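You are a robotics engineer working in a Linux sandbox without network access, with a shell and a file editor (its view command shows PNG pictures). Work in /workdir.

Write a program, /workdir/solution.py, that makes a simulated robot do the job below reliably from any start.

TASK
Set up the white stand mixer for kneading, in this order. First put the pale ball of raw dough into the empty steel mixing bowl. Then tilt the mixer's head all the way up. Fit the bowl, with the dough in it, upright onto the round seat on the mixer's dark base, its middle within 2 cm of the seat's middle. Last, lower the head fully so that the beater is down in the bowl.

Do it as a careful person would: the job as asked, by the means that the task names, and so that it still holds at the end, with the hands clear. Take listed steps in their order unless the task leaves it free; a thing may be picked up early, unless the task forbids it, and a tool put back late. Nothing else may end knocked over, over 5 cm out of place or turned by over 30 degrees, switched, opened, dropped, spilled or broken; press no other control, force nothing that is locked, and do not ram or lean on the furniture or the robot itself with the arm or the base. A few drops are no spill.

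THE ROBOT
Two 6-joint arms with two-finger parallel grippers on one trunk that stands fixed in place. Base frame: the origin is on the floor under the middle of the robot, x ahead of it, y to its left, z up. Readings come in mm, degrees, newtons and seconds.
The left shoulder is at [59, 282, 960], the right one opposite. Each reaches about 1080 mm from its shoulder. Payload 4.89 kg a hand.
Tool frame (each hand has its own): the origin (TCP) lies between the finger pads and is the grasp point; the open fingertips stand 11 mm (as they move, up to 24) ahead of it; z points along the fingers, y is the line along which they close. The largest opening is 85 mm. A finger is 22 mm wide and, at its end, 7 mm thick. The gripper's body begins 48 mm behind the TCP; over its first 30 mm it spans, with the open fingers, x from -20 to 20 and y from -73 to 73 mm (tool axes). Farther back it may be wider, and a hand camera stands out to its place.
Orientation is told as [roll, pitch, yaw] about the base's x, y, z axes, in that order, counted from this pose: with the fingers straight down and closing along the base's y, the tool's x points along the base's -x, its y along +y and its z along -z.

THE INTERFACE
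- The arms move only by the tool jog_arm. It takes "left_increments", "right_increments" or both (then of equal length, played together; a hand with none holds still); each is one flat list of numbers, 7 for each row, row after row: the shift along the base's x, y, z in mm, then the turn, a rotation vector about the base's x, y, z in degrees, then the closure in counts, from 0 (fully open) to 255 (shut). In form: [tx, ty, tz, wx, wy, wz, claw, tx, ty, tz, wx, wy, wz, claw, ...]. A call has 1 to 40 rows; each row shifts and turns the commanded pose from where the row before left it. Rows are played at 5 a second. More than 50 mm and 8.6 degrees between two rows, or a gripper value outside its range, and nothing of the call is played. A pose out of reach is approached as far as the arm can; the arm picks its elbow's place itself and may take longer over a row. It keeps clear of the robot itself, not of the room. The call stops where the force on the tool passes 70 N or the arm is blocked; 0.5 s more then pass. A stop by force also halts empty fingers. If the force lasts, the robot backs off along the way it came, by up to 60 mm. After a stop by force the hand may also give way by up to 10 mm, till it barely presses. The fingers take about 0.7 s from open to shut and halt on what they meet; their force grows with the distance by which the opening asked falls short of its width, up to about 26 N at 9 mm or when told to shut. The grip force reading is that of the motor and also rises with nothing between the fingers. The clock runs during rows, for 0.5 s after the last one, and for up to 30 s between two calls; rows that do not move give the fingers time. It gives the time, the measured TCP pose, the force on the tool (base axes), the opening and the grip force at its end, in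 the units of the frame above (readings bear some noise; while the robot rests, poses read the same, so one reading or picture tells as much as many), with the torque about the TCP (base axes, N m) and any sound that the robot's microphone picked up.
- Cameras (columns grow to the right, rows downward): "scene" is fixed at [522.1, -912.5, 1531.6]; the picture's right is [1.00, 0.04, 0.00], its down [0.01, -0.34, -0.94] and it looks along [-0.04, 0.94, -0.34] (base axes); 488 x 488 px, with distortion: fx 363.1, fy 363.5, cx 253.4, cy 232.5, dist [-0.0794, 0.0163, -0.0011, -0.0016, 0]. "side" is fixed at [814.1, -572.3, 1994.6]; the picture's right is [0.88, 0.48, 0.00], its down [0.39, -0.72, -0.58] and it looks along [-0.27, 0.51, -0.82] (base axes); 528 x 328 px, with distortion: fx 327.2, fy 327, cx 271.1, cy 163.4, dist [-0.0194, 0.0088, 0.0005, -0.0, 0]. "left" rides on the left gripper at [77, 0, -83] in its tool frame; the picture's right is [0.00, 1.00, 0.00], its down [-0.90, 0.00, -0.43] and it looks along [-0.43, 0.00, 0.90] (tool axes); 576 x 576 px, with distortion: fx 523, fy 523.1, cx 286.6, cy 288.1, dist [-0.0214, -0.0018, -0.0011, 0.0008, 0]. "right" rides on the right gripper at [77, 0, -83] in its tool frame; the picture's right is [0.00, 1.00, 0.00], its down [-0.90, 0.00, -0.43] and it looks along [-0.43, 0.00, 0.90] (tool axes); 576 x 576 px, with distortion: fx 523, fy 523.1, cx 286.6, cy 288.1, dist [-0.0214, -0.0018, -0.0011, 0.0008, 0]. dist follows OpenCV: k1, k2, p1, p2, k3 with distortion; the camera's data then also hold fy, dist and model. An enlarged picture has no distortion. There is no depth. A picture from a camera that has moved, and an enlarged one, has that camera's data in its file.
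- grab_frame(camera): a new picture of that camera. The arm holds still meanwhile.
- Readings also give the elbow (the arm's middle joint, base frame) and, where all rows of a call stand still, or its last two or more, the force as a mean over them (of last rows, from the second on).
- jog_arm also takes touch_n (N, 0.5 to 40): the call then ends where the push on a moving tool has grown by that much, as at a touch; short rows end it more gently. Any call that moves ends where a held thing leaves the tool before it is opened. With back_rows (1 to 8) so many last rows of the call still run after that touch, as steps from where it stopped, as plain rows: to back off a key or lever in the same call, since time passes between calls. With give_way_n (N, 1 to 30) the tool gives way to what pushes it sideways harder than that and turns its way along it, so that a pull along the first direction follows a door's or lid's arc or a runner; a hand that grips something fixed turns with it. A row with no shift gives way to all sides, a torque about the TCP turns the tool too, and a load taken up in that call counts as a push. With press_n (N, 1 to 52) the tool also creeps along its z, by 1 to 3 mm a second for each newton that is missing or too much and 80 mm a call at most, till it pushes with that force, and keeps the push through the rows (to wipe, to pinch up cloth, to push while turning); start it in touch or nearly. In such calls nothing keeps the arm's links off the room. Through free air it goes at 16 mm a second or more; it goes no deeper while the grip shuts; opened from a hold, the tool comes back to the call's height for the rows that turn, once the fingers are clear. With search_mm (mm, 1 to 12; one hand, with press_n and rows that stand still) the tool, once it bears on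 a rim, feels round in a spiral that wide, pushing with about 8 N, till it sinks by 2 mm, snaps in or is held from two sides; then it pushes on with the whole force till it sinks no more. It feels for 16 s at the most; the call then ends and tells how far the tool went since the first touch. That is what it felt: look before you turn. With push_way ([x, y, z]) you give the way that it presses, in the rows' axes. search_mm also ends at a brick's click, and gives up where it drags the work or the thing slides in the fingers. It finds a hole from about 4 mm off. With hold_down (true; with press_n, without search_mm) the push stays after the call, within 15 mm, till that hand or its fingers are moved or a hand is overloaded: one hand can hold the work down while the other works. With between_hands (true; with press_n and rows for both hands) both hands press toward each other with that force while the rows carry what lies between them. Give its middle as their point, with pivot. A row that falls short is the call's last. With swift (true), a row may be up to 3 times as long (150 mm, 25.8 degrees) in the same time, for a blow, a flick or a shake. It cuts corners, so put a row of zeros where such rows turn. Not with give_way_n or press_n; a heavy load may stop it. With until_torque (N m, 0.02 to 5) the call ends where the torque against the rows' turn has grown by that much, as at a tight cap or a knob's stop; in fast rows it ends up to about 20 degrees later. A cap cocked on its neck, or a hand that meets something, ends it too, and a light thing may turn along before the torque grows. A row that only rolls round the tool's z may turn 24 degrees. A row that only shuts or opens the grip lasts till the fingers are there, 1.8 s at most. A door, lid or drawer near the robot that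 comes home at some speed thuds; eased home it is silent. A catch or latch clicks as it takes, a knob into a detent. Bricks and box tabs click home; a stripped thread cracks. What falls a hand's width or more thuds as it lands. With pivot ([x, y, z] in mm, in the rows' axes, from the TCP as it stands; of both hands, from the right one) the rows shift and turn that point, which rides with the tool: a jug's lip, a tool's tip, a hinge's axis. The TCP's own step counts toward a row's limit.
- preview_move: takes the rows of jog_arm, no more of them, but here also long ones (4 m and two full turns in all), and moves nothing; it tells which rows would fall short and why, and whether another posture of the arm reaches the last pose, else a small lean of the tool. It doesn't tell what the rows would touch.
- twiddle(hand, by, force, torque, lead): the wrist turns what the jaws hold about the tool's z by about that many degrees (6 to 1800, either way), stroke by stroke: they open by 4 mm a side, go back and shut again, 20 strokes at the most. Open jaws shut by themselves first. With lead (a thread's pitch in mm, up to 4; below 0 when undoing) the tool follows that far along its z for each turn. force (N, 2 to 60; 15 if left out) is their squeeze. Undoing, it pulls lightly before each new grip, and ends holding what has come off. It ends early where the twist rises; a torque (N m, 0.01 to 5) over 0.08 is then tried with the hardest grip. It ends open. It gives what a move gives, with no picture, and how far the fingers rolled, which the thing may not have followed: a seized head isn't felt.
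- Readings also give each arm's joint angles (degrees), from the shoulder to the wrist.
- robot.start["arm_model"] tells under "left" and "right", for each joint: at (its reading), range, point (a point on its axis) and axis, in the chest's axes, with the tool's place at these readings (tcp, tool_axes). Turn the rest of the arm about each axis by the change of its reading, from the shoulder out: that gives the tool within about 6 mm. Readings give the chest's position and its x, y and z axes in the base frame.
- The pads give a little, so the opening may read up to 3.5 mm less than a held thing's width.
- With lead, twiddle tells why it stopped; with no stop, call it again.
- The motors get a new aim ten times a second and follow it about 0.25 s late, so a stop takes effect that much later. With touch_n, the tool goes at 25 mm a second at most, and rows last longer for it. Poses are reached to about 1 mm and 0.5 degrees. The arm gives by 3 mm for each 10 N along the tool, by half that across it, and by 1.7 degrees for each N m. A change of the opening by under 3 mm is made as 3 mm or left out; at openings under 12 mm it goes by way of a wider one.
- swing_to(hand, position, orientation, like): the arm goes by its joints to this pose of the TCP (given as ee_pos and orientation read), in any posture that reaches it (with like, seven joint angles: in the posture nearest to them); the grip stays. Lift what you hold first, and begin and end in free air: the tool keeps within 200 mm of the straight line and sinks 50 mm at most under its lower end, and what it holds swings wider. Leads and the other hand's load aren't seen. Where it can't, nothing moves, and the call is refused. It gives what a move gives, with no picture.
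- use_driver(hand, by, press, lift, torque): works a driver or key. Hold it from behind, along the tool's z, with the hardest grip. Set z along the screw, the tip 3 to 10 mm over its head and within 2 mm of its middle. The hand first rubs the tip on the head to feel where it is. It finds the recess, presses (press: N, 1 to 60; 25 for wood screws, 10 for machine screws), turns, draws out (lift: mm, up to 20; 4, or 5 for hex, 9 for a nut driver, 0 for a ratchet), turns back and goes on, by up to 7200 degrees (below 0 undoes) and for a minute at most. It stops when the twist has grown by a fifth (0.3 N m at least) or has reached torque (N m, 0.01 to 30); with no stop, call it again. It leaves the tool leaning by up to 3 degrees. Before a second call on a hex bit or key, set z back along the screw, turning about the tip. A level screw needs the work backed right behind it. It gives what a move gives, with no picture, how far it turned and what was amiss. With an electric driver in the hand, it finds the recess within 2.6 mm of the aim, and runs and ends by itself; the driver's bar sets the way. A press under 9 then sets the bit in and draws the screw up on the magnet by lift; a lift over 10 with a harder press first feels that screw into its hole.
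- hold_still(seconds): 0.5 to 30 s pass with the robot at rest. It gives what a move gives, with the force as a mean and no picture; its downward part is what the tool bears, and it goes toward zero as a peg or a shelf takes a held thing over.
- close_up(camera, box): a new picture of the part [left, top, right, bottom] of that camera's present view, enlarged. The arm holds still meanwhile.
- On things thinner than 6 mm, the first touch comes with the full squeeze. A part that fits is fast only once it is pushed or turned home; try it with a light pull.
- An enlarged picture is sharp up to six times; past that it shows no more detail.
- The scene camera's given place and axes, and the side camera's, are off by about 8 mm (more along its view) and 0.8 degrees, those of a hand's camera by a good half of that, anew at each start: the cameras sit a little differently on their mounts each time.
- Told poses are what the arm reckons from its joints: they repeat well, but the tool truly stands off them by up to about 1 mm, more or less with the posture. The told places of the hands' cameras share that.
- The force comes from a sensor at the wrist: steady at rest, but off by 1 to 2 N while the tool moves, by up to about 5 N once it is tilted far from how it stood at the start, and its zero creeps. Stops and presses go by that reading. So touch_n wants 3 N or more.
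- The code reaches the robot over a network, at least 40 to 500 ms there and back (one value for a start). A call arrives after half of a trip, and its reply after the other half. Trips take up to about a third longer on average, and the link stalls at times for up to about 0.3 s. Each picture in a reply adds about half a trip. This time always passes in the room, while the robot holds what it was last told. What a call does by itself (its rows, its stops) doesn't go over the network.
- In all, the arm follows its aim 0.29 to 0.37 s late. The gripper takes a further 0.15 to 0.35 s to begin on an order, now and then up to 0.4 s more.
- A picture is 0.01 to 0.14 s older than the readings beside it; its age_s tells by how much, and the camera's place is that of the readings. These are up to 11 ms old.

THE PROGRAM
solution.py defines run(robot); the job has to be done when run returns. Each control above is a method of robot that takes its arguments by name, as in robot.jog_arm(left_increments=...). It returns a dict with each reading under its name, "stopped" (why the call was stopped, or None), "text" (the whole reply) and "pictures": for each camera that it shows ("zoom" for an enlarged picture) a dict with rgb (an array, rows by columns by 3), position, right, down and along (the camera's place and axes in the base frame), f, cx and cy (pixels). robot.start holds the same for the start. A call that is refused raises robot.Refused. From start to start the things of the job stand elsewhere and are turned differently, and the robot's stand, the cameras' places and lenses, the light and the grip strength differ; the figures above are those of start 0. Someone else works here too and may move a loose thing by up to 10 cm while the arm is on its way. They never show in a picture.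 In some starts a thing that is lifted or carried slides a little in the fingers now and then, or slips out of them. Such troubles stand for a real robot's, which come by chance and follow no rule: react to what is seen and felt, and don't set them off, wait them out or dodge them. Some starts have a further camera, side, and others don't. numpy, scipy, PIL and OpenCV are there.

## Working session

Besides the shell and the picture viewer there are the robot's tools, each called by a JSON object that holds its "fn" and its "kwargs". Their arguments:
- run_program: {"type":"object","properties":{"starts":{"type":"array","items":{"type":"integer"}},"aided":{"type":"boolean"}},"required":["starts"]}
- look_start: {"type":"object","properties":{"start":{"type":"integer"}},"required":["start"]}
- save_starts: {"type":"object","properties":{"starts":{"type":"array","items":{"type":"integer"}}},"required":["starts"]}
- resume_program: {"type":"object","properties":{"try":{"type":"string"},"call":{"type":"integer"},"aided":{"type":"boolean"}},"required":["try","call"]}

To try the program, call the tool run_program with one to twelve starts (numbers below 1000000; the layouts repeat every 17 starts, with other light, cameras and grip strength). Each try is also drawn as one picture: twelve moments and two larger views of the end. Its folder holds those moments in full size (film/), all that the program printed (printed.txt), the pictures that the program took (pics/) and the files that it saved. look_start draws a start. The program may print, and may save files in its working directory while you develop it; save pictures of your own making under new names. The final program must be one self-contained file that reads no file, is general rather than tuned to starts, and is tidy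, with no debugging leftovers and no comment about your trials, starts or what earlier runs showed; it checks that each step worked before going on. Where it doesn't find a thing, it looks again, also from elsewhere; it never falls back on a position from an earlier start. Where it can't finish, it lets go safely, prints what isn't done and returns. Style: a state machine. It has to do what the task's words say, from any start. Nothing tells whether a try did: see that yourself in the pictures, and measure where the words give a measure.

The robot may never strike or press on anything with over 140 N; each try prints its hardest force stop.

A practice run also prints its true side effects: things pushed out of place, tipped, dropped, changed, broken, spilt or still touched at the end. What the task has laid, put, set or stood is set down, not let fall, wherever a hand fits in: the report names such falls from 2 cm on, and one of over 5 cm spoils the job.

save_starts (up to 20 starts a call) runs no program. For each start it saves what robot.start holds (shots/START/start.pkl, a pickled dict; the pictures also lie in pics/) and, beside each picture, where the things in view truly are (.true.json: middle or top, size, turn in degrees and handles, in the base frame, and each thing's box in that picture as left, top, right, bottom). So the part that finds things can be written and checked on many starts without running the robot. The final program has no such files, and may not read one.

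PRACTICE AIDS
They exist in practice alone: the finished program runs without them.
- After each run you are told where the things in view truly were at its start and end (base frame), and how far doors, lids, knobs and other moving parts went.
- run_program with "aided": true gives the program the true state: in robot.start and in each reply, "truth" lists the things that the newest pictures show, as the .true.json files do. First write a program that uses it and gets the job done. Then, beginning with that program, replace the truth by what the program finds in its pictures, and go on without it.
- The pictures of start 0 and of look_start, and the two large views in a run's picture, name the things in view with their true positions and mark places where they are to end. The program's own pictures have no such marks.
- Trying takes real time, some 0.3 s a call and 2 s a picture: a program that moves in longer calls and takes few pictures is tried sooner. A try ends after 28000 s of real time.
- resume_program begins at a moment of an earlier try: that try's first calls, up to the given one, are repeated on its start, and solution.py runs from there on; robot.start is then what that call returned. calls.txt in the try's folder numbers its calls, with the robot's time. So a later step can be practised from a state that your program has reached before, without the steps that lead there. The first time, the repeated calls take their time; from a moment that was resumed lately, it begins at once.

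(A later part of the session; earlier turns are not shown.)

```bash
cd /workdir; cat src/a_geom.py src/b_plan.py
```

```text
"""Set up a stand mixer: dough into the bowl, head up, bowl onto the seat, head down.

Lengths are in mm, angles in degrees, forces in N, all in the robot's base frame.
"""
import itertools
import math
from dataclasses import astuple, dataclass, replace

import cv2
import numpy as np
from scipy import ndimage
from scipy.spatial import ConvexHull
from scipy.spatial.transform import Rotation, Slerp

HANDS = ("left", "right")
X, Y, Z = np.eye(3)
TOOL_DOWN = np.diag([-1.0, 1.0, -1.0])

# A hand's camera in the tool's axes: its place, and its right, down and viewing directions as columns.
CAMERA_PLACE = np.array([77.0, 0.0, -83.0])
CAMERA_AXES = np.column_stack([Y, [-0.9025, 0, -0.4308], [-0.4308, 0, 0.9025]])

# The counter.
TOP = 910.0
COUNTER_DEPTH = 625.0
SURVEYED = 780.0

# The mixer, in its own axes: forward, sideways, and up from the counter.
SEAT = np.array([70.0, 0.0, 41.0])
SEAT_RADIUS = 55.0
HINGE = np.array([-135.0, 0.0, 232.0])
GRIP_BAR = np.array([166.0, 0.0, 288.0])
HEAD_UP = 50.0

# The bowl: its wall as (radius, height), and its ear, the loop handle, likewise.
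RIM_RADIUS, RIM_HEIGHT = 99.0, 150.0
BOWL_WALL = np.array([[0, 4], [42, 4], [45, 14], [72, 35], [88, 65], [97, 105], [99, 150.0]])
BOWL_EAR = np.array([[99, 135], [120, 135], [131, 122], [131, 77], [120, 64], [90, 60.0]])


class Trouble(Exception):
    """A step did not work out; the text says what was seen or felt."""


# ---------------------------------------------------------------- geometry

def unit(v):
    v = np.asarray(v, float)
    return v / np.linalg.norm(v, axis=-1, keepdims=True)


def heading(angle):
    return np.array([math.cos(math.radians(angle)), math.sin(math.radians(angle)), 0.0])


def bearing(v):
    return math.degrees(math.atan2(v[1], v[0]))


def wrap(angle):
    return (angle + 180.0) % 360.0 - 180.0


def turn(axis, angle):
    return Rotation.from_rotvec(unit(axis) * angle, degrees=True).as_matrix()


def turn_between(a, b):
    return Rotation.from_matrix(b @ a.T).as_rotvec(degrees=True)


def tool_axes(along, closing):
    z = unit(along)
    y = unit(closing - z * (closing @ z))
    return np.column_stack([np.cross(y, z), y, z])


def leaning(yaw, lean, towards):
    """Tool turned by yaw, its fingers leaning from straight down towards a bearing."""
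    return turn(np.cross(heading(towards), Z), lean) @ turn(Z, yaw) @ TOOL_DOWN


def densify(poses, step=20.0, twist=5.0):
    """Poses (place, axes) along the straight legs between the given ones."""
    out = [poses[0]]
    for (p, a), (q, b) in zip(poses, poses[1:]):
        w = turn_between(a, b)
        n = max(1, math.ceil(np.linalg.norm(q - p) / step), math.ceil(np.linalg.norm(w) / twist))
        share = np.arange(1, n + 1)[:, None] / n
        out += zip(p + (q - p) * share, Rotation.from_rotvec(w * share, degrees=True).as_matrix() @ a)
    return out


@dataclass(frozen=True)
class Mixer:
    x: float
    y: float
    facing: float
    tilt: float = 0.0

    @property
    def forward(self):
        return heading(self.facing)

    @property
    def sideways(self):
        return heading(self.facing + 90)

    def frame(self, head=False):
        """Origin and axes of the body, or of the tilting head."""
        origin = np.array([self.x, self.y, TOP])
        axes = np.column_stack([self.forward, self.sideways, Z])
        if head:
            tilted = axes @ turn(-Y, self.tilt)
            return origin + axes @ HINGE - tilted @ HINGE, tilted
        return origin, axes

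    def place(self, points, head=False):
        origin, axes = self.frame(head)
        return origin + points @ axes.T

    def local(self, points, head=False):
        origin, axes = self.frame(head)
        return (points - origin) @ axes


@dataclass(frozen=True)
class Bowl:
    x: float
    y: float
    z: float = TOP
    ear: float = 0.0

    @property
    def foot(self):
        return np.array([self.x, self.y, self.z])

    def ring(self, radius, height, angles):
        a = np.radians(angles)
        return self.foot + np.column_stack([radius * np.cos(a), radius * np.sin(a), np.full(len(a), height)])

    def ear_points(self, profile=BOWL_EAR):
        return self.foot + profile[:, :1] * heading(self.ear) + profile[:, 1:] * Z


# ---------------------------------------------------------------- arms and clearance

# The right upper arm's middle line while that hand is parked, and how far the robot keeps the left arm from it.
PARKED_UPPER_ARM, ARMS_APART = np.array([[165.0, -335.0, 960.0], [215.0, -395.0, 1380.0]]), 110.0


class Arm:
    """Kinematics of one arm, elbow up, for many poses at once, and its outline as balls."""

    def __init__(self, start, hand):
        model = start["arm_model"][hand]
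        point, axis = np.array(model["point"]), np.array(model["axis"])
        across = unit(axis[1])
        self.mirror = np.array([1.0, 1.0 if hand == "left" else -1.0, 1.0])
        self.base = (np.array(start["chest position"]) + point[0]) * self.mirror
        self.offsets = (point[[1, 3, 5]] - point[0]) @ across * self.mirror[1]
        self.upper = np.linalg.norm(np.cross(point[3] - point[1], across))
        self.fore = np.linalg.norm(np.cross(point[4] - point[3], across))
        self.wrist = abs((point[6] - point[5]) @ axis[5])
        self.tool = abs((np.array(model["tcp"]) - point[5]) @ axis[6])
        self.limits = np.delete(np.array(model["range"]), 2, axis=0)
        self.limits[2, 0] = 14.0
        self.limits[4] = 12.0, 168.0
        self.neighbour = PARKED_UPPER_ARM * self.mirror

    def joints(self, places, axes):
        """Joint angles for tool poses; NaN where a pose is out of reach."""
        x, z = axes[:, :, 0] * self.mirror, axes[:, :, 2] * self.mirror
        centre = places * self.mirror - self.tool * z - self.base
        with np.errstate(invalid="ignore", divide="ignore"):
            pan = (np.arctan2(centre[:, 1], centre[:, 0])
                   - np.arcsin(self.offsets[2] / np.hypot(centre[:, 0], centre[:, 1])))
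            out = np.column_stack([np.cos(pan), np.sin(pan), 0 * pan])
            across = np.cross(Z, out)
            link = unit(np.cross(z, across))
            end = centre - self.wrist * link
            far, high = (end * out).sum(1), end[:, 2]
            elbow = np.arccos((far ** 2 + high ** 2 - self.upper ** 2 - self.fore ** 2)
                              / (2 * self.upper * self.fore))
            lift = np.arctan2(far, high) - np.arctan2(self.fore * np.sin(elbow),
                                                      self.upper + self.fore * np.cos(elbow))
            pitch = lift + elbow + np.arctan2(link[:, 2], (link * out).sum(1))
            swing = np.pi / 2 + np.arcsin((z * across).sum(1))
        roll = np.arctan2((np.cross(link, x) * z).sum(1), -(link * x).sum(1))
        return np.degrees(np.column_stack([-pan, lift, elbow, pitch, swing, roll]))

    def slack(self, q):
        """How far each posture stays inside the joints' ranges."""
        gap = np.minimum(q - self.limits[:, 0], self.limits[:, 1] - q).min(1)
        return np.nan_to_num(gap, nan=-90.0)

    def chain(self, q):
        """Corner points of the arm from the shoulder out, and the tool's place and axes."""
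        pan, lift, elbow, pitch, swing, roll = np.radians(np.nan_to_num(q)).T[:, :, None]
        out = np.cos(pan) * X - np.sin(pan) * Y
        across = np.cross(Z, out)

        def raised(angle):
            return np.sin(angle) * out + np.cos(angle) * Z

        bend = self.base + self.upper * raised(lift)
        end = bend + self.fore * raised(lift + elbow)
        link = raised(lift + elbow - pitch + np.pi / 2)
        z = np.sin(swing) * np.cross(across, link) - np.cos(swing) * across
        x = -np.cos(roll) * link + np.sin(roll) * np.cross(z, link)
        first, second, third = (d * across for d in self.offsets)
        centre = end + third + self.wrist * link
        points = [self.base + first, bend + first, bend + second, end + second,
                   end + second + 20 * across, end + third, end + third - 20 * link,
                   centre, centre - 20 * z, centre + 135 * z]
        x, z = x * self.mirror, z * self.mirror
        return (np.stack(points, 1) * self.mirror, (centre * self.mirror) + self.tool * z,
                np.stack([x, np.cross(z, x), z], 2))

    def balls(self, q, tool):
        """Centres and radii of balls that cover the arm and a tool outline (x, y, z, radius)."""
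        points, places, axes = self.chain(q)
        centres, radii = [], []
        for a, b, count, radius in ((0, 1, 8, 62), (1, 2, 3, 66), (2, 3, 10, 48), (4, 5, 5, 48),
                                    (6, 7, 4, 48), (8, 9, 6, 45)):
            share = np.linspace(0, 1, count)[:, None]
            centres.append(points[:, a, None] * (1 - share) + points[:, b, None] * share)
            radii += [radius] * count
        centres.append(places[:, None] + np.einsum("nij,kj->nki", axes, tool[:, :3]))
        return np.concatenate(centres, 1), np.concatenate([radii, tool[:, 3]])


def gripper(gap, fingers=True):
    """Outline of the gripper with its camera, as balls (x, y, z, radius) in tool axes."""
    balls = [(0, 0, -85, 39), (84, 0, -98, 25), (55, 0, -112, 20), (-48, 0, -100, 22)]
    for side in (-1, 1):
        balls += [(0, side * (36 + gap / 6), -62, 23), (0, side * (16 + gap * 0.42), -34, 16)]
        if fingers:
            balls += [(0, side * (gap / 2 + 2), z, 10) for z in (-12, 8)]
    return np.array(balls, float)


def box_distance(points, low, high):
    low, high = np.array(low, float), np.array(high, float)
    d = np.abs(points - (low + high) / 2) - (high - low) / 2
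    return np.linalg.norm(np.maximum(d, 0), axis=-1) + np.minimum(d.max(-1), 0)


def line_distance(points, line):
    best = np.inf
    for a, b in zip(line, line[1:]):
        share = np.clip((points - a) @ (b - a) / ((b - a) @ (b - a)), 0, 1)
        best = np.minimum(best, np.linalg.norm(points - a - share[..., None] * (b - a), axis=-1))
    return best


BODY_BOXES = (((-175, -127, 0), (175, 127, 38)), ((-160, -60, 0), (-40, 60, 230)))
HEAD_BOXES = (((-172, -66, 224), (140, 66, 348)), ((-115, 60, 258), (-55, 90, 318)),
              ((32, -38, 205), (108, 38, 230)), ((63, -52, 72), (77, 52, 210)),
              ((135, -48, 281), (173, 48, 295)))


@dataclass(frozen=True)
class Room:
    """What an arm has to keep clear of."""
    edge: float
    mixer: Mixer = None
    bowl: Bowl = None
    posts: tuple = ()
    balls: tuple = None

    def distance(self, points):
        d = box_distance(points, (self.edge - 40, -3000, 0), (3000, 3000, TOP))
        d = np.minimum(d, self.edge + COUNTER_DEPTH - 10 - points[..., 0])
        d = np.minimum(d, np.hypot(np.maximum(self.edge - points[..., 0], 0),
                                   np.maximum(SURVEYED - np.abs(points[..., 1]), 0)))
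        for x, y, radius, top in self.posts:
            aside, above = np.hypot(points[..., 0] - x, points[..., 1] - y) - radius, points[..., 2] - top
            d = np.minimum(d, np.hypot(np.maximum(aside, 0), np.maximum(above, 0))
                           + np.minimum(np.maximum(aside, above), 0))
        if self.mixer:
            for head, boxes in ((False, BODY_BOXES), (True, HEAD_BOXES)):
                local = self.mixer.local(points, head)
                for box in boxes:
                    d = np.minimum(d, box_distance(local, *box))
        if self.bowl:
            local = points - self.bowl.foot
            section = np.stack([np.hypot(local[..., 0], local[..., 1]), local[..., 2]], -1)
            d = np.minimum(d, line_distance(section, BOWL_WALL) - 2)
            d = np.minimum(d, line_distance(points, self.bowl.ear_points()) - 5)
        if self.balls:
            for centre, radius in zip(*self.balls):
                d = np.minimum(d, np.linalg.norm(points - centre, axis=-1) - radius)
        return d

    def clearance(self, arm, q, tool):
        """Least distance of the arm from the room in each posture; far below 0 if out of reach."""
        slack = arm.slack(q)
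        gap = slack - 100.0
        ok = slack >= 0
        if ok.any():
            centres, radii = arm.balls(q[ok], tool)
            distance = np.minimum(self.distance(centres), line_distance(centres, arm.neighbour) - ARMS_APART)
            gap[ok] = (distance - radii).min(1)
        return gap
```

```bash
cd /workdir; cat src/c_ways.py
```

```text
# ---------------------------------------------------------------- choosing grips and ways

OPEN, GAP_BAR, GAP_RIM, GAP_DOUGH, PINCH = 85.0, 50.0, 42.0, 50.0, 17.0
DOUGH_HELD = np.array([(-42, 0, 24, 33), (0, 0, 22, 38), (42, 0, 24, 33)], float)
RIM_DEPTH = 24.0
WALL_SLOPE = 3.0
BOWL_LIFT = 28.0


def postures(arm, poses):
    return arm.joints(np.array([p for p, _ in poses]), np.array([a for _, a in poses]))


def way_clearance(arm, room, poses, tool):
    """Least clearance along straight legs; a jump of a joint counts as out of reach."""
    q = postures(arm, densify(poses))
    gap = room.clearance(arm, q, tool).min()
    return gap if len(q) < 2 or np.nanmax(np.abs(np.diff(q, axis=0)), initial=0) < 25 else -100.0


def backed(pose, distance):
    return pose[0] - distance * pose[1][:, 2], pose[1]


def raised(pose, height):
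    return pose[0] + height * Z, pose[1]


def free_way(arm, room, start, goal, tool, attempt):
    """Poses that lead through free air from start to goal, or None. Later attempts keep a wider berth."""
    margin = 30.0 + 25 * attempt
    ends = postures(arm, [start, goal])
    if np.isnan(ends[0]).any():
        ends[0] = postures(arm, [(start[0] - 10 * Z, start[1])])[0]
    if np.isnan(ends).any() or arm.slack(ends)[1] < 0:
        return None
    ends[0] = np.clip(ends[0], arm.limits[:, 0] + 0.01, arm.limits[:, 1] - 0.01)
    at_ends = room.clearance(arm, ends, tool)

    def clear(q):
        need = np.full(len(q), margin)
        for end, gap in zip(ends, at_ends):
            need = np.minimum(need, gap - 2 + np.abs(q - end).max(1))
        return (room.clearance(arm, q, tool) >= need).all()

    def line(a, b):
        return np.linspace(a, b, 2 + int((np.abs(b - a) / [1.5, 1.5, 1.5, 3, 3, 6]).max()))

    straight = postures(arm, densify([start, goal]))
    if np.abs(np.diff(straight, axis=0)).max() < 15 and clear(straight):
        return [start, goal]
    stops = search_joints(arm, ends, lambda a, b: clear(line(a, b)), np.random.default_rng(attempt))
    if stops is None:
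        return None
    _, places, axes = arm.chain(np.vstack([line(a, b)[1:] for a, b in zip(stops, stops[1:])]))
    return [start, *zip(places[:-1], axes[:-1]), goal]


def search_joints(arm, ends, linked, rng):
    """Postures between two ends, joined by clear lines: two trees grown until they meet."""
    low = np.maximum(ends.min(0) - [30, 45, 30, 40, 30, 20], arm.limits[:, 0])
    high = np.minimum(ends.max(0) + [30, 10, 30, 40, 30, 20], arm.limits[:, 1])
    trees = [[[ends[0]]], [[ends[1]]]]
    path = list(ends) if linked(*ends) else None

    def nearest(tree, q):
        return min(tree, key=lambda branch: np.abs((branch[-1] - q) * [2, 2, 2, 1, 1, 0.3]).sum())

    for count in range(800):
        if path is not None:
            break
        grown, other = trees[count % 2], trees[1 - count % 2]
        aim = rng.uniform(low, high)
        branch = nearest(grown, aim)
        q = branch[-1] + (aim - branch[-1]) * min(1.0, 30 / np.abs(aim - branch[-1]).max())
        if linked(branch[-1], q):
            grown.append(branch + [q])
            meeting = nearest(other, q)
            if linked(q, meeting[-1]):
                path = (grown[-1] + meeting[::-1])[::-1 if count % 2 else 1]
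    if path is None:
        return None
    short, at = [path[0]], 0
    while at < len(path) - 1:
        at = next(k for k in range(len(path) - 1, at, -1) if k == at + 1 or linked(path[at], path[k]))
        short.append(path[at])
    return short


def camera_pose(place, target, spin):
    """Tool pose that puts the hand's camera at a place, aimed at a target and spun about its view."""
    along = unit(target - place)
    right = turn(along, spin) @ unit(Y - along * along[1])
    axes = np.column_stack([right, np.cross(along, right), along]) @ CAMERA_AXES.T
    return place - axes @ CAMERA_PLACE, axes


def dough_entry(bowl, axes):
    """Places of the tool above the bowl, at its rim, and where the dough meets its bottom."""
    aside = axes[..., 2] * [1, 1, 0]
    return [bowl.foot + height * Z + shift * aside for height, shift in ((230, 0), (150, 0), (72, 32))]


def plan_dough_entry(arm, room, bowl):
    """Tool axes for reaching into the bowl, best first, with their clearances."""
    options = [(yaw, lean, towards) for yaw in range(-180, 180, 15) for lean in (6, 12, 18, 24, 30, 36)
               for towards in range(-90, 91, 15)]
    axes = np.array([leaning(*option) for option in options])
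    gaps = np.full(len(axes), 14.0)
    places = dough_entry(bowl, axes)
    room = replace(room, bowl=bowl)
    for place in (*places, (places[1] + places[2]) / 2):
        q = arm.joints(place, axes)
        gaps = np.minimum(gaps, room.clearance(arm, q, gripper(GAP_DOUGH)))
        gaps[arm.slack(q) < 5] = -100
    order = np.argsort(0.1 * np.array(options)[:, 1] - gaps)
    return axes[order], gaps[order]


@dataclass(frozen=True)
class DoughGrip:
    """A pinch on the dough from above."""
    hand: str
    yaw: float
    lean: float
    towards: float

    def pose(self, place):
        return place + 3 * Z, leaning(self.yaw, self.lean, self.towards)


def plan_dough_grips(hand, arm, room, place):
    """The grips with which a hand gets at the dough."""
    options = [(yaw, 0, 0) for yaw in range(-180, 180, 15)]
    options += [(yaw, lean, towards) for lean in (15, 30, 45) for yaw in range(-180, 180, 30)
                for towards in range(-90, 91, 30)]
    grips = [DoughGrip(hand, *option) for option in options]
    holds = [grip.pose(place) for grip in grips]
    good = np.ones(len(grips), bool)
    for back in (5, 60, 150):
        q = postures(arm, [backed(hold, back) for hold in holds])
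        good &= (room.clearance(arm, q, gripper(OPEN, fingers=back > 50)) > 14) & (arm.slack(q) > 8)
    return list(itertools.compress(grips, good))


def plan_dough_carry(arm, room, start, end):
    """A way for the held dough, as low and as well above the counter as the mixer allows."""
    tool = np.vstack([gripper(25), DOUGH_HELD])
    side = math.copysign(1, end[0][1] - start[0][1])
    halfway = Rotation.from_rotvec(turn_between(start[1], end[1]) / 2, degrees=True).as_matrix() @ start[1]
    middle = start[0] + (end[0] - start[0]) * 0.45
    middle[2] = start[0][2]
    ways = [(0.0, [start, (middle, halfway), (end[0] - side * 150 * Y, end[1]), end]), (40.0, [start, end])]
    for inset, height, lean, yaw in itertools.product((90, 60, 35, 15, -30, -90), (110, 220, 430),
                                                      (15, 35, 55), (-90, 90, -135, 135)):
        axes = leaning(yaw, lean, 0)
        before, after = (np.array([room.edge + inset, room.mixer.y + side * d, TOP + height]) for d in (-170, 70))
        over = np.array([after[0], after[1] + side * 50, max(after[2], end[0][2])])
        cost = (100 + 0.3 * height + lean + 4 * max(0, 60 - inset)
                + 0.5 * np.linalg.norm(turn_between(start[1], axes))
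                + 0.5 * np.linalg.norm(turn_between(axes, end[1])))
        ways.append((cost, [start, (before, axes), (after, axes), (over, axes), end]))
    for _, way in sorted(ways, key=lambda option: option[0]):
        if room.clearance(arm, postures(arm, way), tool).min() > 10 and way_clearance(arm, room, way, tool) > 10:
            return way
    return None


def hands_by_nearness(arms, place):
    return sorted(arms, key=lambda hand: np.linalg.norm(arms[hand].base * arms[hand].mirror - place))


def plan_dough_move(arms, room, dough, shunned):
    """A grip on the dough, and the tool's axes for putting it into the bowl; None if there is no way."""
    for hand in hands_by_nearness(arms, dough.place):
        arm = arms[hand]
        entries, gaps = plan_dough_entry(arm, room, room.bowl)
        grips = [grip for grip in plan_dough_grips(hand, arm, room, dough.place) if grip not in shunned]
        if gaps[0] < 6 or not grips:
            continue
        holds = [grip.pose(dough.place) for grip in grips]
        stretched = max(dough.length - dough.width - 20, 0) * heading(dough.lengthwise)
        awkward = np.array([8 * grip.lean + 2 * abs(axes[:, 1] @ stretched) for grip, (_, axes) in zip(grips, holds)])
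        for entry in entries[gaps > gaps[0] - 3][:24:6]:
            end = (dough_entry(room.bowl, entry)[0], entry)
            rolls = postures(arm, [end, *holds])[:, 5]
            for index in np.argsort(np.abs(rolls[1:] - rolls[0]) + awkward)[:2]:
                if plan_dough_carry(arm, room, raised(holds[index], 80), end):
                    return grips[index], entry
    return None


@dataclass(frozen=True)
class BarGrip:
    """A hold on the head's grip bar: on its middle, or, skewed far, from the side on its corner.

    The round bar may roll in the fingers, so the tool's pitch against the head can differ down and up.
    """
    hand: str
    flip: int
    skew: float
    pitch_down: float
    pitch_up: float

    @property
    def on_corner(self):
        return abs(self.skew) > 60

    def pose(self, mixer):
        pitch = turn(-Y, self.pitch_down + (self.pitch_up - self.pitch_down) * mixer.tilt / HEAD_UP)
        skew = turn(Z, self.skew)
        axes = (mixer.frame(head=True)[1] @ (skew @ pitch if self.on_corner else pitch @ skew)
                @ tool_axes(-X, self.flip * Z))
        spot = GRIP_BAR + self.on_corner * math.copysign(32, self.skew) * Y
        return mixer.place(spot, head=True) - 6 * axes[:, 2], axes


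def plan_bar_grips(arms, room):
    """Holds with which an arm can follow the head's whole arc, best first."""
    options = [*itertools.product((1, -1), (0, 20, -20, 35, -35, 45, -45, 55, -55), (35, 25, 10),
                                  (0, -15, -25, -35, -45)),
               *itertools.product((1, -1), (65, -65, 78, -78, 90, -90, 100, -100), (0, 10, 18), (10, 0, -10, -18))]
    ranked = []
    for hand, arm in arms.items():
        grips = [BarGrip(hand, *option) for option in options]
        gaps, slacks = np.full(len(grips), 30.0), np.full(len(grips), 20.0)
        for tilt, back in ((0, 0), (0, 90), (12, 0), (25, 0), (38, 0), (HEAD_UP + 2, 0), (HEAD_UP, 90)):
            mixer = replace(room.mixer, tilt=tilt)
            q = postures(arm, [backed(grip.pose(mixer), back) for grip in grips])
            outline = gripper(GAP_BAR, fingers=False)
            gaps = np.minimum(gaps, replace(room, mixer=mixer).clearance(arm, q, outline))
            slacks = np.minimum(slacks, arm.slack(q))
        for gap, slack, grip in zip(gaps, slacks, grips):
            if grip.on_corner:
                awkward = 14 + 0.3 * (abs(grip.pitch_down) + abs(grip.pitch_up))
            else:
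                awkward = 0.3 * abs(grip.skew) + 0.1 * abs(grip.pitch_down - 15) + 0.15 * abs(grip.pitch_up + 15)
            if gap > 3 and slack > 2:
                ranked.append((min(gap, 16) + slack - awkward, grip))
    return [grip for _, grip in sorted(ranked, key=lambda option: -option[0])]


@dataclass(frozen=True)
class RimGrip:
    """A pinch on the bowl's rim, so far round from its ear, the tool leaning along the rim."""
    hand: str
    flip: int
    around: float
    lean: float

    def pose(self, bowl):
        out = heading(bowl.ear + self.around)
        axes = turn(np.cross(Z, out), WALL_SLOPE) @ turn(out, self.lean) @ tool_axes(-Z, self.flip * out)
        return bowl.foot + (RIM_RADIUS - 1) * out + (RIM_HEIGHT - RIM_DEPTH) * Z, axes


def bowl_stations(stops):
    """Places of the bowl along straight legs, its ear turning evenly on each."""
    out = [stops[0]]
    for a, b in zip(stops, stops[1:]):
        a, b = (np.array([c.x, c.y, c.z, c.ear]) for c in (a, b))
        count = max(1, math.ceil(np.linalg.norm((b - a)[:3]) / 20), math.ceil(abs(b[3] - a[3]) / 5))
        out += [Bowl(*row) for row in np.linspace(a, b, count + 1)[1:]]
    return out


def bowl_clearance(room, bowl):
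    angles = np.arange(0, 360, 10)
    outline = np.vstack([bowl.ring(RIM_RADIUS, RIM_HEIGHT, angles), bowl.ring(88, 65, angles), bowl.ear_points()])
    return replace(room, bowl=None).distance(outline).min()


def carrying_height(mixer, bowl):
    """The bowl is carried low over the counter, and rises as it nears the mixer's base."""
    apart = box_distance(mixer.local(bowl.foot) * [1, 1, 0], *BODY_BOXES[0])
    return TOP + BOWL_LIFT + SEAT[2] * np.clip((150 - apart) / 70, 0, 1)


def bowl_ways(room, bowl, goal):
    """Clear ways for the bowl to its goal, as stations; all but the first and the last are lifted."""
    if np.hypot(bowl.x - goal.x, bowl.y - goal.y) < 60:
        options = [[bowl, goal]]
    else:
        toward = bearing(bowl.foot - goal.foot)
        options = [[bowl, Bowl(*(goal.foot + reach * heading(toward + swerve)), goal.ear), goal]
                   for swerve, reach in itertools.product((0, 25, -25, 50, -50, 75, -75), (110, 190))]
    for stops in options:
        lifted = [replace(station, z=carrying_height(room.mixer, station)) for station in bowl_stations(stops)]
        ends = lifted[0], lifted[-1]
        least = min(bowl_clearance(room, end) for end in ends) - 2
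        far = [min(np.linalg.norm(station.foot - end.foot) for end in ends) for station in lifted]
        if all(bowl_clearance(room, station) > min(16, least + 0.04 * d) and station.x > min(room.edge + 40, bowl.x - 1)
               for station, d in zip(lifted, far)):
            yield [bowl, *lifted, goal]


def plan_bowl_move(arms, room, spot, shunned, suits=lambda goal: True):
    """A rim grip and the bowl's stations for setting it down at a spot, or None."""
    bowl, ranked = room.bowl, []
    for hand, arm in arms.items():
        grips = [RimGrip(hand, *option) for option in itertools.product(
            (1, -1), range(45, 316, 15), (0, 15, -15, 30, -30, 45, -45))]

        def rate(grips, at):
            gaps, slacks = np.full(len(grips), 25.0), np.full(len(grips), 15.0)
            for back, lift in ((0, 0), (0, 25), (65, 0)):
                q = postures(arm, [raised(backed(grip.pose(at), back), lift) for grip in grips])
                gaps = np.minimum(gaps, replace(room, bowl=None).clearance(arm, q, gripper(GAP_RIM)))
                slacks = np.minimum(slacks, arm.slack(q))
            return np.where((gaps > 8) & (slacks > 4), gaps + slacks, -1.0)

        grips = [grip for grip in grips if tool_spares_bowl(grip, bowl) and grip not in shunned]
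        picks = rate(grips, bowl)
        grips, picks = [g for g, pick in zip(grips, picks) if pick > 0], picks[picks > 0]
        for twist in range(-150, 151, 15):
            goal = Bowl(*spot, bowl.ear + twist)
            if grips and suits(goal):
                ranked += [(min(pick, put) - 0.35 * abs(grip.lean) - 0.06 * abs(twist), grip, goal)
                           for grip, pick, put in zip(grips, picks, rate(grips, goal)) if put > 0]
    ways = {}
    for _, grip, goal in sorted(ranked, key=lambda option: -option[0])[:80]:
        if goal not in ways:
            ways[goal] = list(itertools.islice(bowl_ways(room, bowl, goal), 4))
        for stations in ways[goal]:
            poses = [grip.pose(station) for station in stations]
            if way_clearance(arms[grip.hand], replace(room, bowl=None), poses, gripper(8)) > 8:
                return grip, stations
    return None


def tool_spares_bowl(grip, bowl):
    """Whether the gripper's body and camera stay above the rim in this grip."""
    place, axes = grip.pose(bowl)
    body = gripper(GAP_RIM)[:4]
    return ((place + body[:, :3] @ axes.T)[:, 2] - body[:, 3]).min() > bowl.z + RIM_HEIGHT - 5


def ear_clears_column(mixer, bowl):
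    return abs(wrap(bowl.ear - mixer.facing)) < 125


def plan_room_making(arms, room, dough, shunned):
    """A rim grip and stations that take the bowl to where the hand with the dough fits in, or None."""
    arm = arms[hands_by_nearness(arms, dough.place)[0]]
    spots = [replace(room.bowl, x=room.edge + inset, y=room.bowl.y + shift, z=TOP)
             for inset in (75, 100, 140) for shift in range(-180, 181, 30)]
    spots = [spot for spot in spots if bowl_clearance(room, replace(spot, ear=90)) > 20
             and np.linalg.norm(spot.foot - room.bowl.foot) > 15 and np.linalg.norm(spot.foot - dough.place) > 220
             and box_distance(room.mixer.local(spot.foot), *BODY_BOXES[0]) > 95]
    gaps = [min(13, plan_dough_entry(arm, room, spot)[1][0]) for spot in spots]
    ranked = sorted(zip(gaps, spots), key=lambda o: 0.01 * np.linalg.norm(o[1].foot - room.bowl.foot) - o[0])
    plans = (plan_bowl_move(arms, room, spot.foot, shunned) for gap, spot in ranked[:10]
             if gap > 7.5 and plan_dough_move(arms, replace(room, bowl=spot), dough, shunned))
    return next(filter(None, plans), None)
```

```bash
cd /workdir; cat src/h_job.py
```

```text
# ---------------------------------------------------------------- the job

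BAR_RADIUS = float(np.linalg.norm(GRIP_BAR - HINGE))
BAR_RISE = math.degrees(math.asin((GRIP_BAR - HINGE)[2] / BAR_RADIUS))
UP, DOWN = +1, -1

# Pushed harder than this at its upper stop, the mixer would tip; at the lower one the dough has to yield.
STOP_PUSH = {UP: 8.0, DOWN: 20.0}
STALLED = 0.1
TILT_WITHIN = 2.5

# The beater drags the bowl back a little as it comes down, so the bowl is set ahead of the seat's middle.
SEAT_AIM = SEAT + 3 * X
WELL_SEATED, SEATED = 11.0, 16.0

# A load is stopped at this push, and a thing that is seen this far from its place has been moved.
BUMP, MOVED = 12.0, 20.0

MAX_STEPS, MAX_TROUBLES = 40, 8


@dataclass
class Load:
    """Something that a hand has taken up: the opening that frees it, and its weight."""
    hand: str
    gap: float
    weight: float = 0.0


class Job:
    """The state machine: each state does one step, checks it, and names the next state."""

    def __init__(self, robot):
        self.robot = robot
        self.body = Body(robot)
        self.scene = Scene(self.body)
        self.load = None
        self.seatings = 0
        self.grip, self.shunned = None, set()

    @property
    def room(self):
        return self.scene.room

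    @property
    def mixer(self):
        return self.room.mixer

    @property
    def bowl(self):
        return self.room.bowl

    def run(self):
        state, troubles = "survey", 0
        for _ in range(MAX_STEPS):
            note("STATE", state, self.body.readings["time"])
            self.grip = None
            try:
                state = getattr(self, state)()
            except (Trouble, self.robot.Refused) as trouble:
                print(f"{state}: {trouble}")
                note("TROUBLE", str(trouble)[:200], self.body.readings["time"])
                troubles += 1
                self.shunned.add(self.grip)
                self.let_go()
                state = "survey"
            if state == "done":
                print("Done: the dough is in the bowl, the bowl on its seat and the head down.")
                return
            if troubles == MAX_TROUBLES:
                break
        print("Not done:", ", ".join(self.steps_left()) or "checking the result")

    def steps_left(self):
        """The steps that are still to do, in their order, by what was last seen."""
        if not self.scene.dough_in_bowl:
            return ["put_dough", "raise_head", "seat_bowl", "lower_head"]
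        if self.scene.off_seat() > SEATED:
            return ["raise_head"] * int(self.mixer.tilt < HEAD_UP - TILT_WITHIN) + ["seat_bowl", "lower_head"]
        return ["lower_head"] * int(self.mixer.tilt > TILT_WITHIN)

    def next_step(self):
        return (self.steps_left() + ["done"])[0]

    # -- states

    def survey(self):
        self.scene.survey()
        return self.next_step()

    def put_dough(self):
        plan = plan_dough_move(self.body.arms, self.room, self.scene.dough, self.shunned)
        if plan is None:
            return "make_room"
        self.grip, entry = plan
        note(self.grip)
        self.scene.park(other(self.grip.hand), self.bowl.foot + 100 * Z)
        if not self.pick_dough(self.grip):
            return "put_dough"
        self.bring_dough(self.grip.hand, entry)
        self.scene.look_at_bowl()
        if not self.scene.dough_in_bowl:
            raise Trouble("the dough is not seen in the bowl")
        return self.next_step()

    def make_room(self):
        """Set the bowl where a hand with the dough can reach into it."""
        self.scene.look_at_bowl(with_ear=True)
        plan = plan_room_making(self.body.arms, self.room, self.scene.dough, self.shunned)
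        if plan is None:
            raise Trouble("there is no way to bring the dough into the bowl")
        self.carry_bowl(*plan)
        return "survey"

    def raise_head(self):
        self.scene.look_at_mixer()
        self.swing_head(UP)
        self.scene.look_at_mixer()
        if self.mixer.tilt < HEAD_UP - TILT_WITHIN:
            raise Trouble(f"the head is seen at {self.mixer.tilt:.0f} degrees only")
        return "seat_bowl"

    def seat_bowl(self):
        if self.scene.off_seat() > 3 * SEATED:
            self.scene.look_at_bowl(with_ear=True)
        plan = plan_bowl_move(self.body.arms, self.room, self.mixer.place(SEAT_AIM), self.shunned,
                              lambda goal: ear_clears_column(self.mixer, goal))
        if plan is None:
            raise Trouble("there is no way to bring the bowl to the seat")
        self.carry_bowl(*plan)
        self.seatings += 1
        self.scene.look_at_mixer(with_bowl=True)
        note("bowl off", self.mixer.local(self.bowl.foot) - SEAT)
        if self.scene.off_seat() > WELL_SEATED and self.seatings < 3:
            return "seat_bowl"
        return self.next_step()

    def lower_head(self):
        self.swing_head(DOWN)
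        self.scene.look_at_mixer(with_bowl=True)
        note("bowl off", self.mixer.local(self.bowl.foot) - SEAT)
        if self.mixer.tilt > TILT_WITHIN:
            raise Trouble(f"the head is still seen at {self.mixer.tilt:.0f} degrees")
        return self.next_step()

    # -- the dough

    def pick_dough(self, grip):
        """Pinch the dough and lift it. Returns False, with nothing touched, if it is seen to have moved."""
        body, scene, hand = self.body, self.scene, grip.hand
        body.set_gap(hand, OPEN)
        if not body.travel(hand, self.room, backed(grip.pose(scene.dough.place), 150)):
            raise Trouble("there is no way to the dough")
        if scene.follow_dough(hand) > MOVED:
            return False
        hold = grip.pose(scene.dough.place)
        if not body.travel(hand, self.room, backed(hold, 50)):
            raise Trouble("there is no way down to the dough")
        empty = body.resting_force(hand)
        body.feel(hand, hold, 22)
        self.take(hand, PINCH, GAP_DOUGH)
        body.move(hand, [backed(hold, 30), raised(hold, 80)], GENTLE)
        self.weigh(empty, "dough")
        return True

    def bring_dough(self, hand, entry):
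        """Carry the dough to the bowl and lay it on the bowl's bottom."""
        body, scene, arm = self.body, self.scene, self.body.arms[hand]
        way = plan_dough_carry(arm, self.room, body.aim[hand], (dough_entry(self.bowl, entry)[0], entry))
        if way is None or not body.can_follow(hand, way[1:]):
            raise Trouble("there is no way to carry the dough to the bowl")
        body.move(hand, way[1:])
        for _ in range(3):
            if scene.follow_bowl([scene.shoot(other(hand))], other(hand)) < 12:
                break
            entries, gaps = plan_dough_entry(arm, self.room, self.bowl)
            entry = entries[0]
            if gaps[0] < 3 or not body.travel(hand, self.room, (dough_entry(self.bowl, entry)[0], entry), DOUGH_HELD):
                raise Trouble("the bowl has been moved out of reach")
        if not body.holds(hand):
            raise Trouble("the dough has left the fingers")
        above, mouth, bottom = ((place, entry) for place in dough_entry(self.bowl, entry))
        body.move(hand, [above, mouth], GENTLE, touch_n=BUMP)
        body.feel(hand, raised(bottom, -10), 6)
        note("dough down", body.pose(hand)[0], body.force(hand))
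        self.release()
        body.move(hand, [mouth, above], GENTLE)

    # -- the head

    def swing_head(self, way):
        """Take the head by its bar and bring it to its upper or lower stop."""
        body, scene = self.body, self.scene
        for grip in [grip for grip in plan_bar_grips(body.arms, self.room) if grip not in self.shunned][:12]:
            self.grip, hand = grip, grip.hand
            scene.park(other(hand), self.mixer.place(150 * Z))
            body.set_gap(hand, GAP_BAR)
            if body.travel(hand, self.room, backed(grip.pose(self.mixer), 90)):
                break
        else:
            raise Trouble("no hand can reach the head's bar")
        note(grip)
        views = [scene.shoot(h) for h in HANDS]
        scene.check_mixer(views)
        if way == DOWN and scene.follow_bowl(views, other(hand)) > 1.5 * MOVED:
            raise Trouble("the bowl has been moved off its seat")
        hold = grip.pose(self.mixer)
        body.move(hand, [backed(hold, 45)])
        empty = body.resting_force(hand)
        if body.feel(hand, hold, 6):
            body.move(hand, [backed(body.aim[hand], 4)], SLOW)
        body.set_gap(hand, 0)
        if not 6 < body.gap(hand) < 22:
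            raise Trouble("the fingers did not close on the head's bar")
        self.follow_arc(grip, way, empty)
        body.set_gap(hand, GAP_BAR)
        body.move(hand, [backed(body.aim[hand], 30), backed(body.aim[hand], 90)], GENTLE)

    def follow_arc(self, grip, way, empty):
        """Lead the bar round the hinge in small steps, yielding across the arc, until the stop is felt."""
        body, hand = self.body, grip.hand
        pushes, firm, last_left = [], 0, math.inf
        for _ in range(120):
            bar = body.pose(hand)[0] - grip.pose(self.mixer)[0] + self.mixer.place(GRIP_BAR, head=True)
            rise = math.asin(np.clip((bar[2] - TOP - HINGE[2]) / BAR_RADIUS, -1, 1))
            tilt = math.degrees(rise) - BAR_RISE
            self.scene.know(mixer=replace(self.mixer, tilt=float(np.clip(tilt, 0, HEAD_UP))))
            if body.gap(hand) < 5:
                raise Trouble("the bar has left the fingers")
            outward = math.cos(rise) * self.mixer.forward + math.sin(rise) * Z
            onward = way * np.cross(outward, self.mixer.sideways)
            force = body.force(hand) - empty
            push, left = -force @ onward, HEAD_UP - tilt if way == UP else tilt
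            note("  tilt %.1f push %.1f out %.1f side %.1f gap %.1f" % (tilt, push, force @ outward, force @ self.mixer.sideways, body.gap(hand)))
            resisted = push > min(pushes[-8:], default=0) + STOP_PUSH[way] or last_left - left < STALLED
            firm, last_left = firm + 1 if left < 3.5 and resisted else 0, left
            if firm == 2 or left < -2.5 or push > 48:
                break
            pushes.append(push)
            step = 9.0 if left > 5.5 and push < 30 else 2.5
            shift = (step * onward + np.clip(force @ outward / 6, -4, 4) * outward
                     + np.clip(force @ self.mixer.sideways / 10, -2, 2) * self.mixer.sideways)
            ahead = replace(self.mixer, tilt=self.mixer.tilt + way * math.degrees(step / BAR_RADIUS))
            body.play(hand, densify([body.aim[hand], (body.aim[hand][0] + shift, grip.pose(ahead)[1])], 3.5)[1:])
        body.ease_off(hand, empty)
        if left > 5:
            raise Trouble(f"the head is stuck at {tilt:.0f} degrees")

    # -- the bowl

    def carry_bowl(self, grip, stations):
        """Pinch the bowl's rim, take it along the stations and set it down at the last."""
        body, scene, hand = self.body, self.scene, grip.hand
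        self.grip = grip
        note(grip, stations[-1])
        scene.park(other(hand), (stations[0].foot + stations[-1].foot) / 2 + 100 * Z)
        body.set_gap(hand, GAP_RIM)
        if not body.travel(hand, self.room, backed(grip.pose(self.bowl), 80)):
            raise Trouble("there is no way to the bowl's rim")
        views = [scene.shoot(h) for h in HANDS]
        scene.check_mixer(views)
        if scene.follow_bowl(views, other(hand)) > MOVED:
            raise Trouble("the bowl has been moved")
        hold, way = grip.pose(self.bowl), [grip.pose(station) for station in stations[2:-1]]
        if not body.can_follow(hand, [hold, *way]):
            raise Trouble("the arm could not carry the bowl in this grip")
        body.move(hand, [backed(hold, 50)])
        empty = body.resting_force(hand)
        if body.feel(hand, hold, 6):
            raise Trouble("a finger has met the bowl's rim")
        self.take(hand, 0, GAP_RIM)
        if not 2 < body.gap(hand) < 16:
            raise Trouble("the fingers did not close on the bowl's rim")
        body.move(hand, [raised(hold, stations[1].z - stations[0].z)], SLOW)
        self.weigh(empty, "bowl")
        body.move(hand, way, GENTLE, touch_n=BUMP)
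        if not body.holds(hand):
            raise Trouble("the bowl has left the fingers")
        scene.know(bowl=stations[-2])
        scene.check_mixer([scene.shoot(other(hand))])
        if not self.set_down(stations[-2].z - stations[-1].z + 15):
            raise Trouble("the bowl finds nothing to stand on")
        self.release()
        scene.know(bowl=stations[-1])
        body.move(hand, [backed(body.aim[hand], 65)], GENTLE)

    # -- holding and letting go

    def take(self, hand, gap, freeing_gap):
        self.body.set_gap(hand, gap)
        self.body.resting_force(hand)
        self.body.trail[hand] = []
        self.load = Load(hand, freeing_gap)

    def weigh(self, empty, name):
        hand = self.load.hand
        self.load.weight = (empty - self.body.resting_force(hand))[2]
        note(name, "weight", self.load.weight, self.body.gap(hand), self.body.readings[hand + "_grip_force"], self.body.readings[hand + "_ft_torque"])
        if self.load.weight < 1.5 or not self.body.holds(hand):
            raise Trouble(f"the {name} did not come up with the fingers")

    def set_down(self, reach):
        """Lower the load, by no more than reach, until its weight is off the hand. Returns whether it is."""
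        body, hand = self.body, self.load.hand
        loaded = body.resting_force(hand)[2]
        if not body.feel(hand, raised(body.aim[hand], -reach), 4):
            return False
        for _ in range(16):
            if body.force(hand)[2] - loaded > self.load.weight - 1:
                break
            body.play(hand, [raised(body.aim[hand], -1.5)])
        note("  set down", _, body.pose(hand)[0], body.force(hand), body.readings[hand + "_ft_torque"], body.gap(hand))
        return True

    def release(self):
        self.body.set_gap(self.load.hand, self.load.gap)
        self.load = None

    def let_go(self):
        """After a trouble: put a load back where it was taken, open the hands and draw them back."""
        body = self.body
        if self.load and body.holds(self.load.hand):
            hand = self.load.hand
            way_back = body.trail[hand][::-1]
            way_back = [pose for pose in way_back if np.linalg.norm(pose[0] - way_back[-1][0]) > 18]
            if way_back:
                body.play(hand, paced([body.aim[hand], *way_back], GENTLE)[1:])
                self.set_down(body.aim[hand][0][2] - TOP)
        if self.load:
            self.release()
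        for hand in HANDS:
            if body.closure[hand] > counts(GAP_RIM):
                body.set_gap(hand, GAP_RIM)
            if body.closure[hand] > counts(OPEN) or body.clearance(hand, self.room) < 30:
                body.feel(hand, backed(body.aim[hand], 70), 10)


def run(robot):
    Job(robot).run()
```

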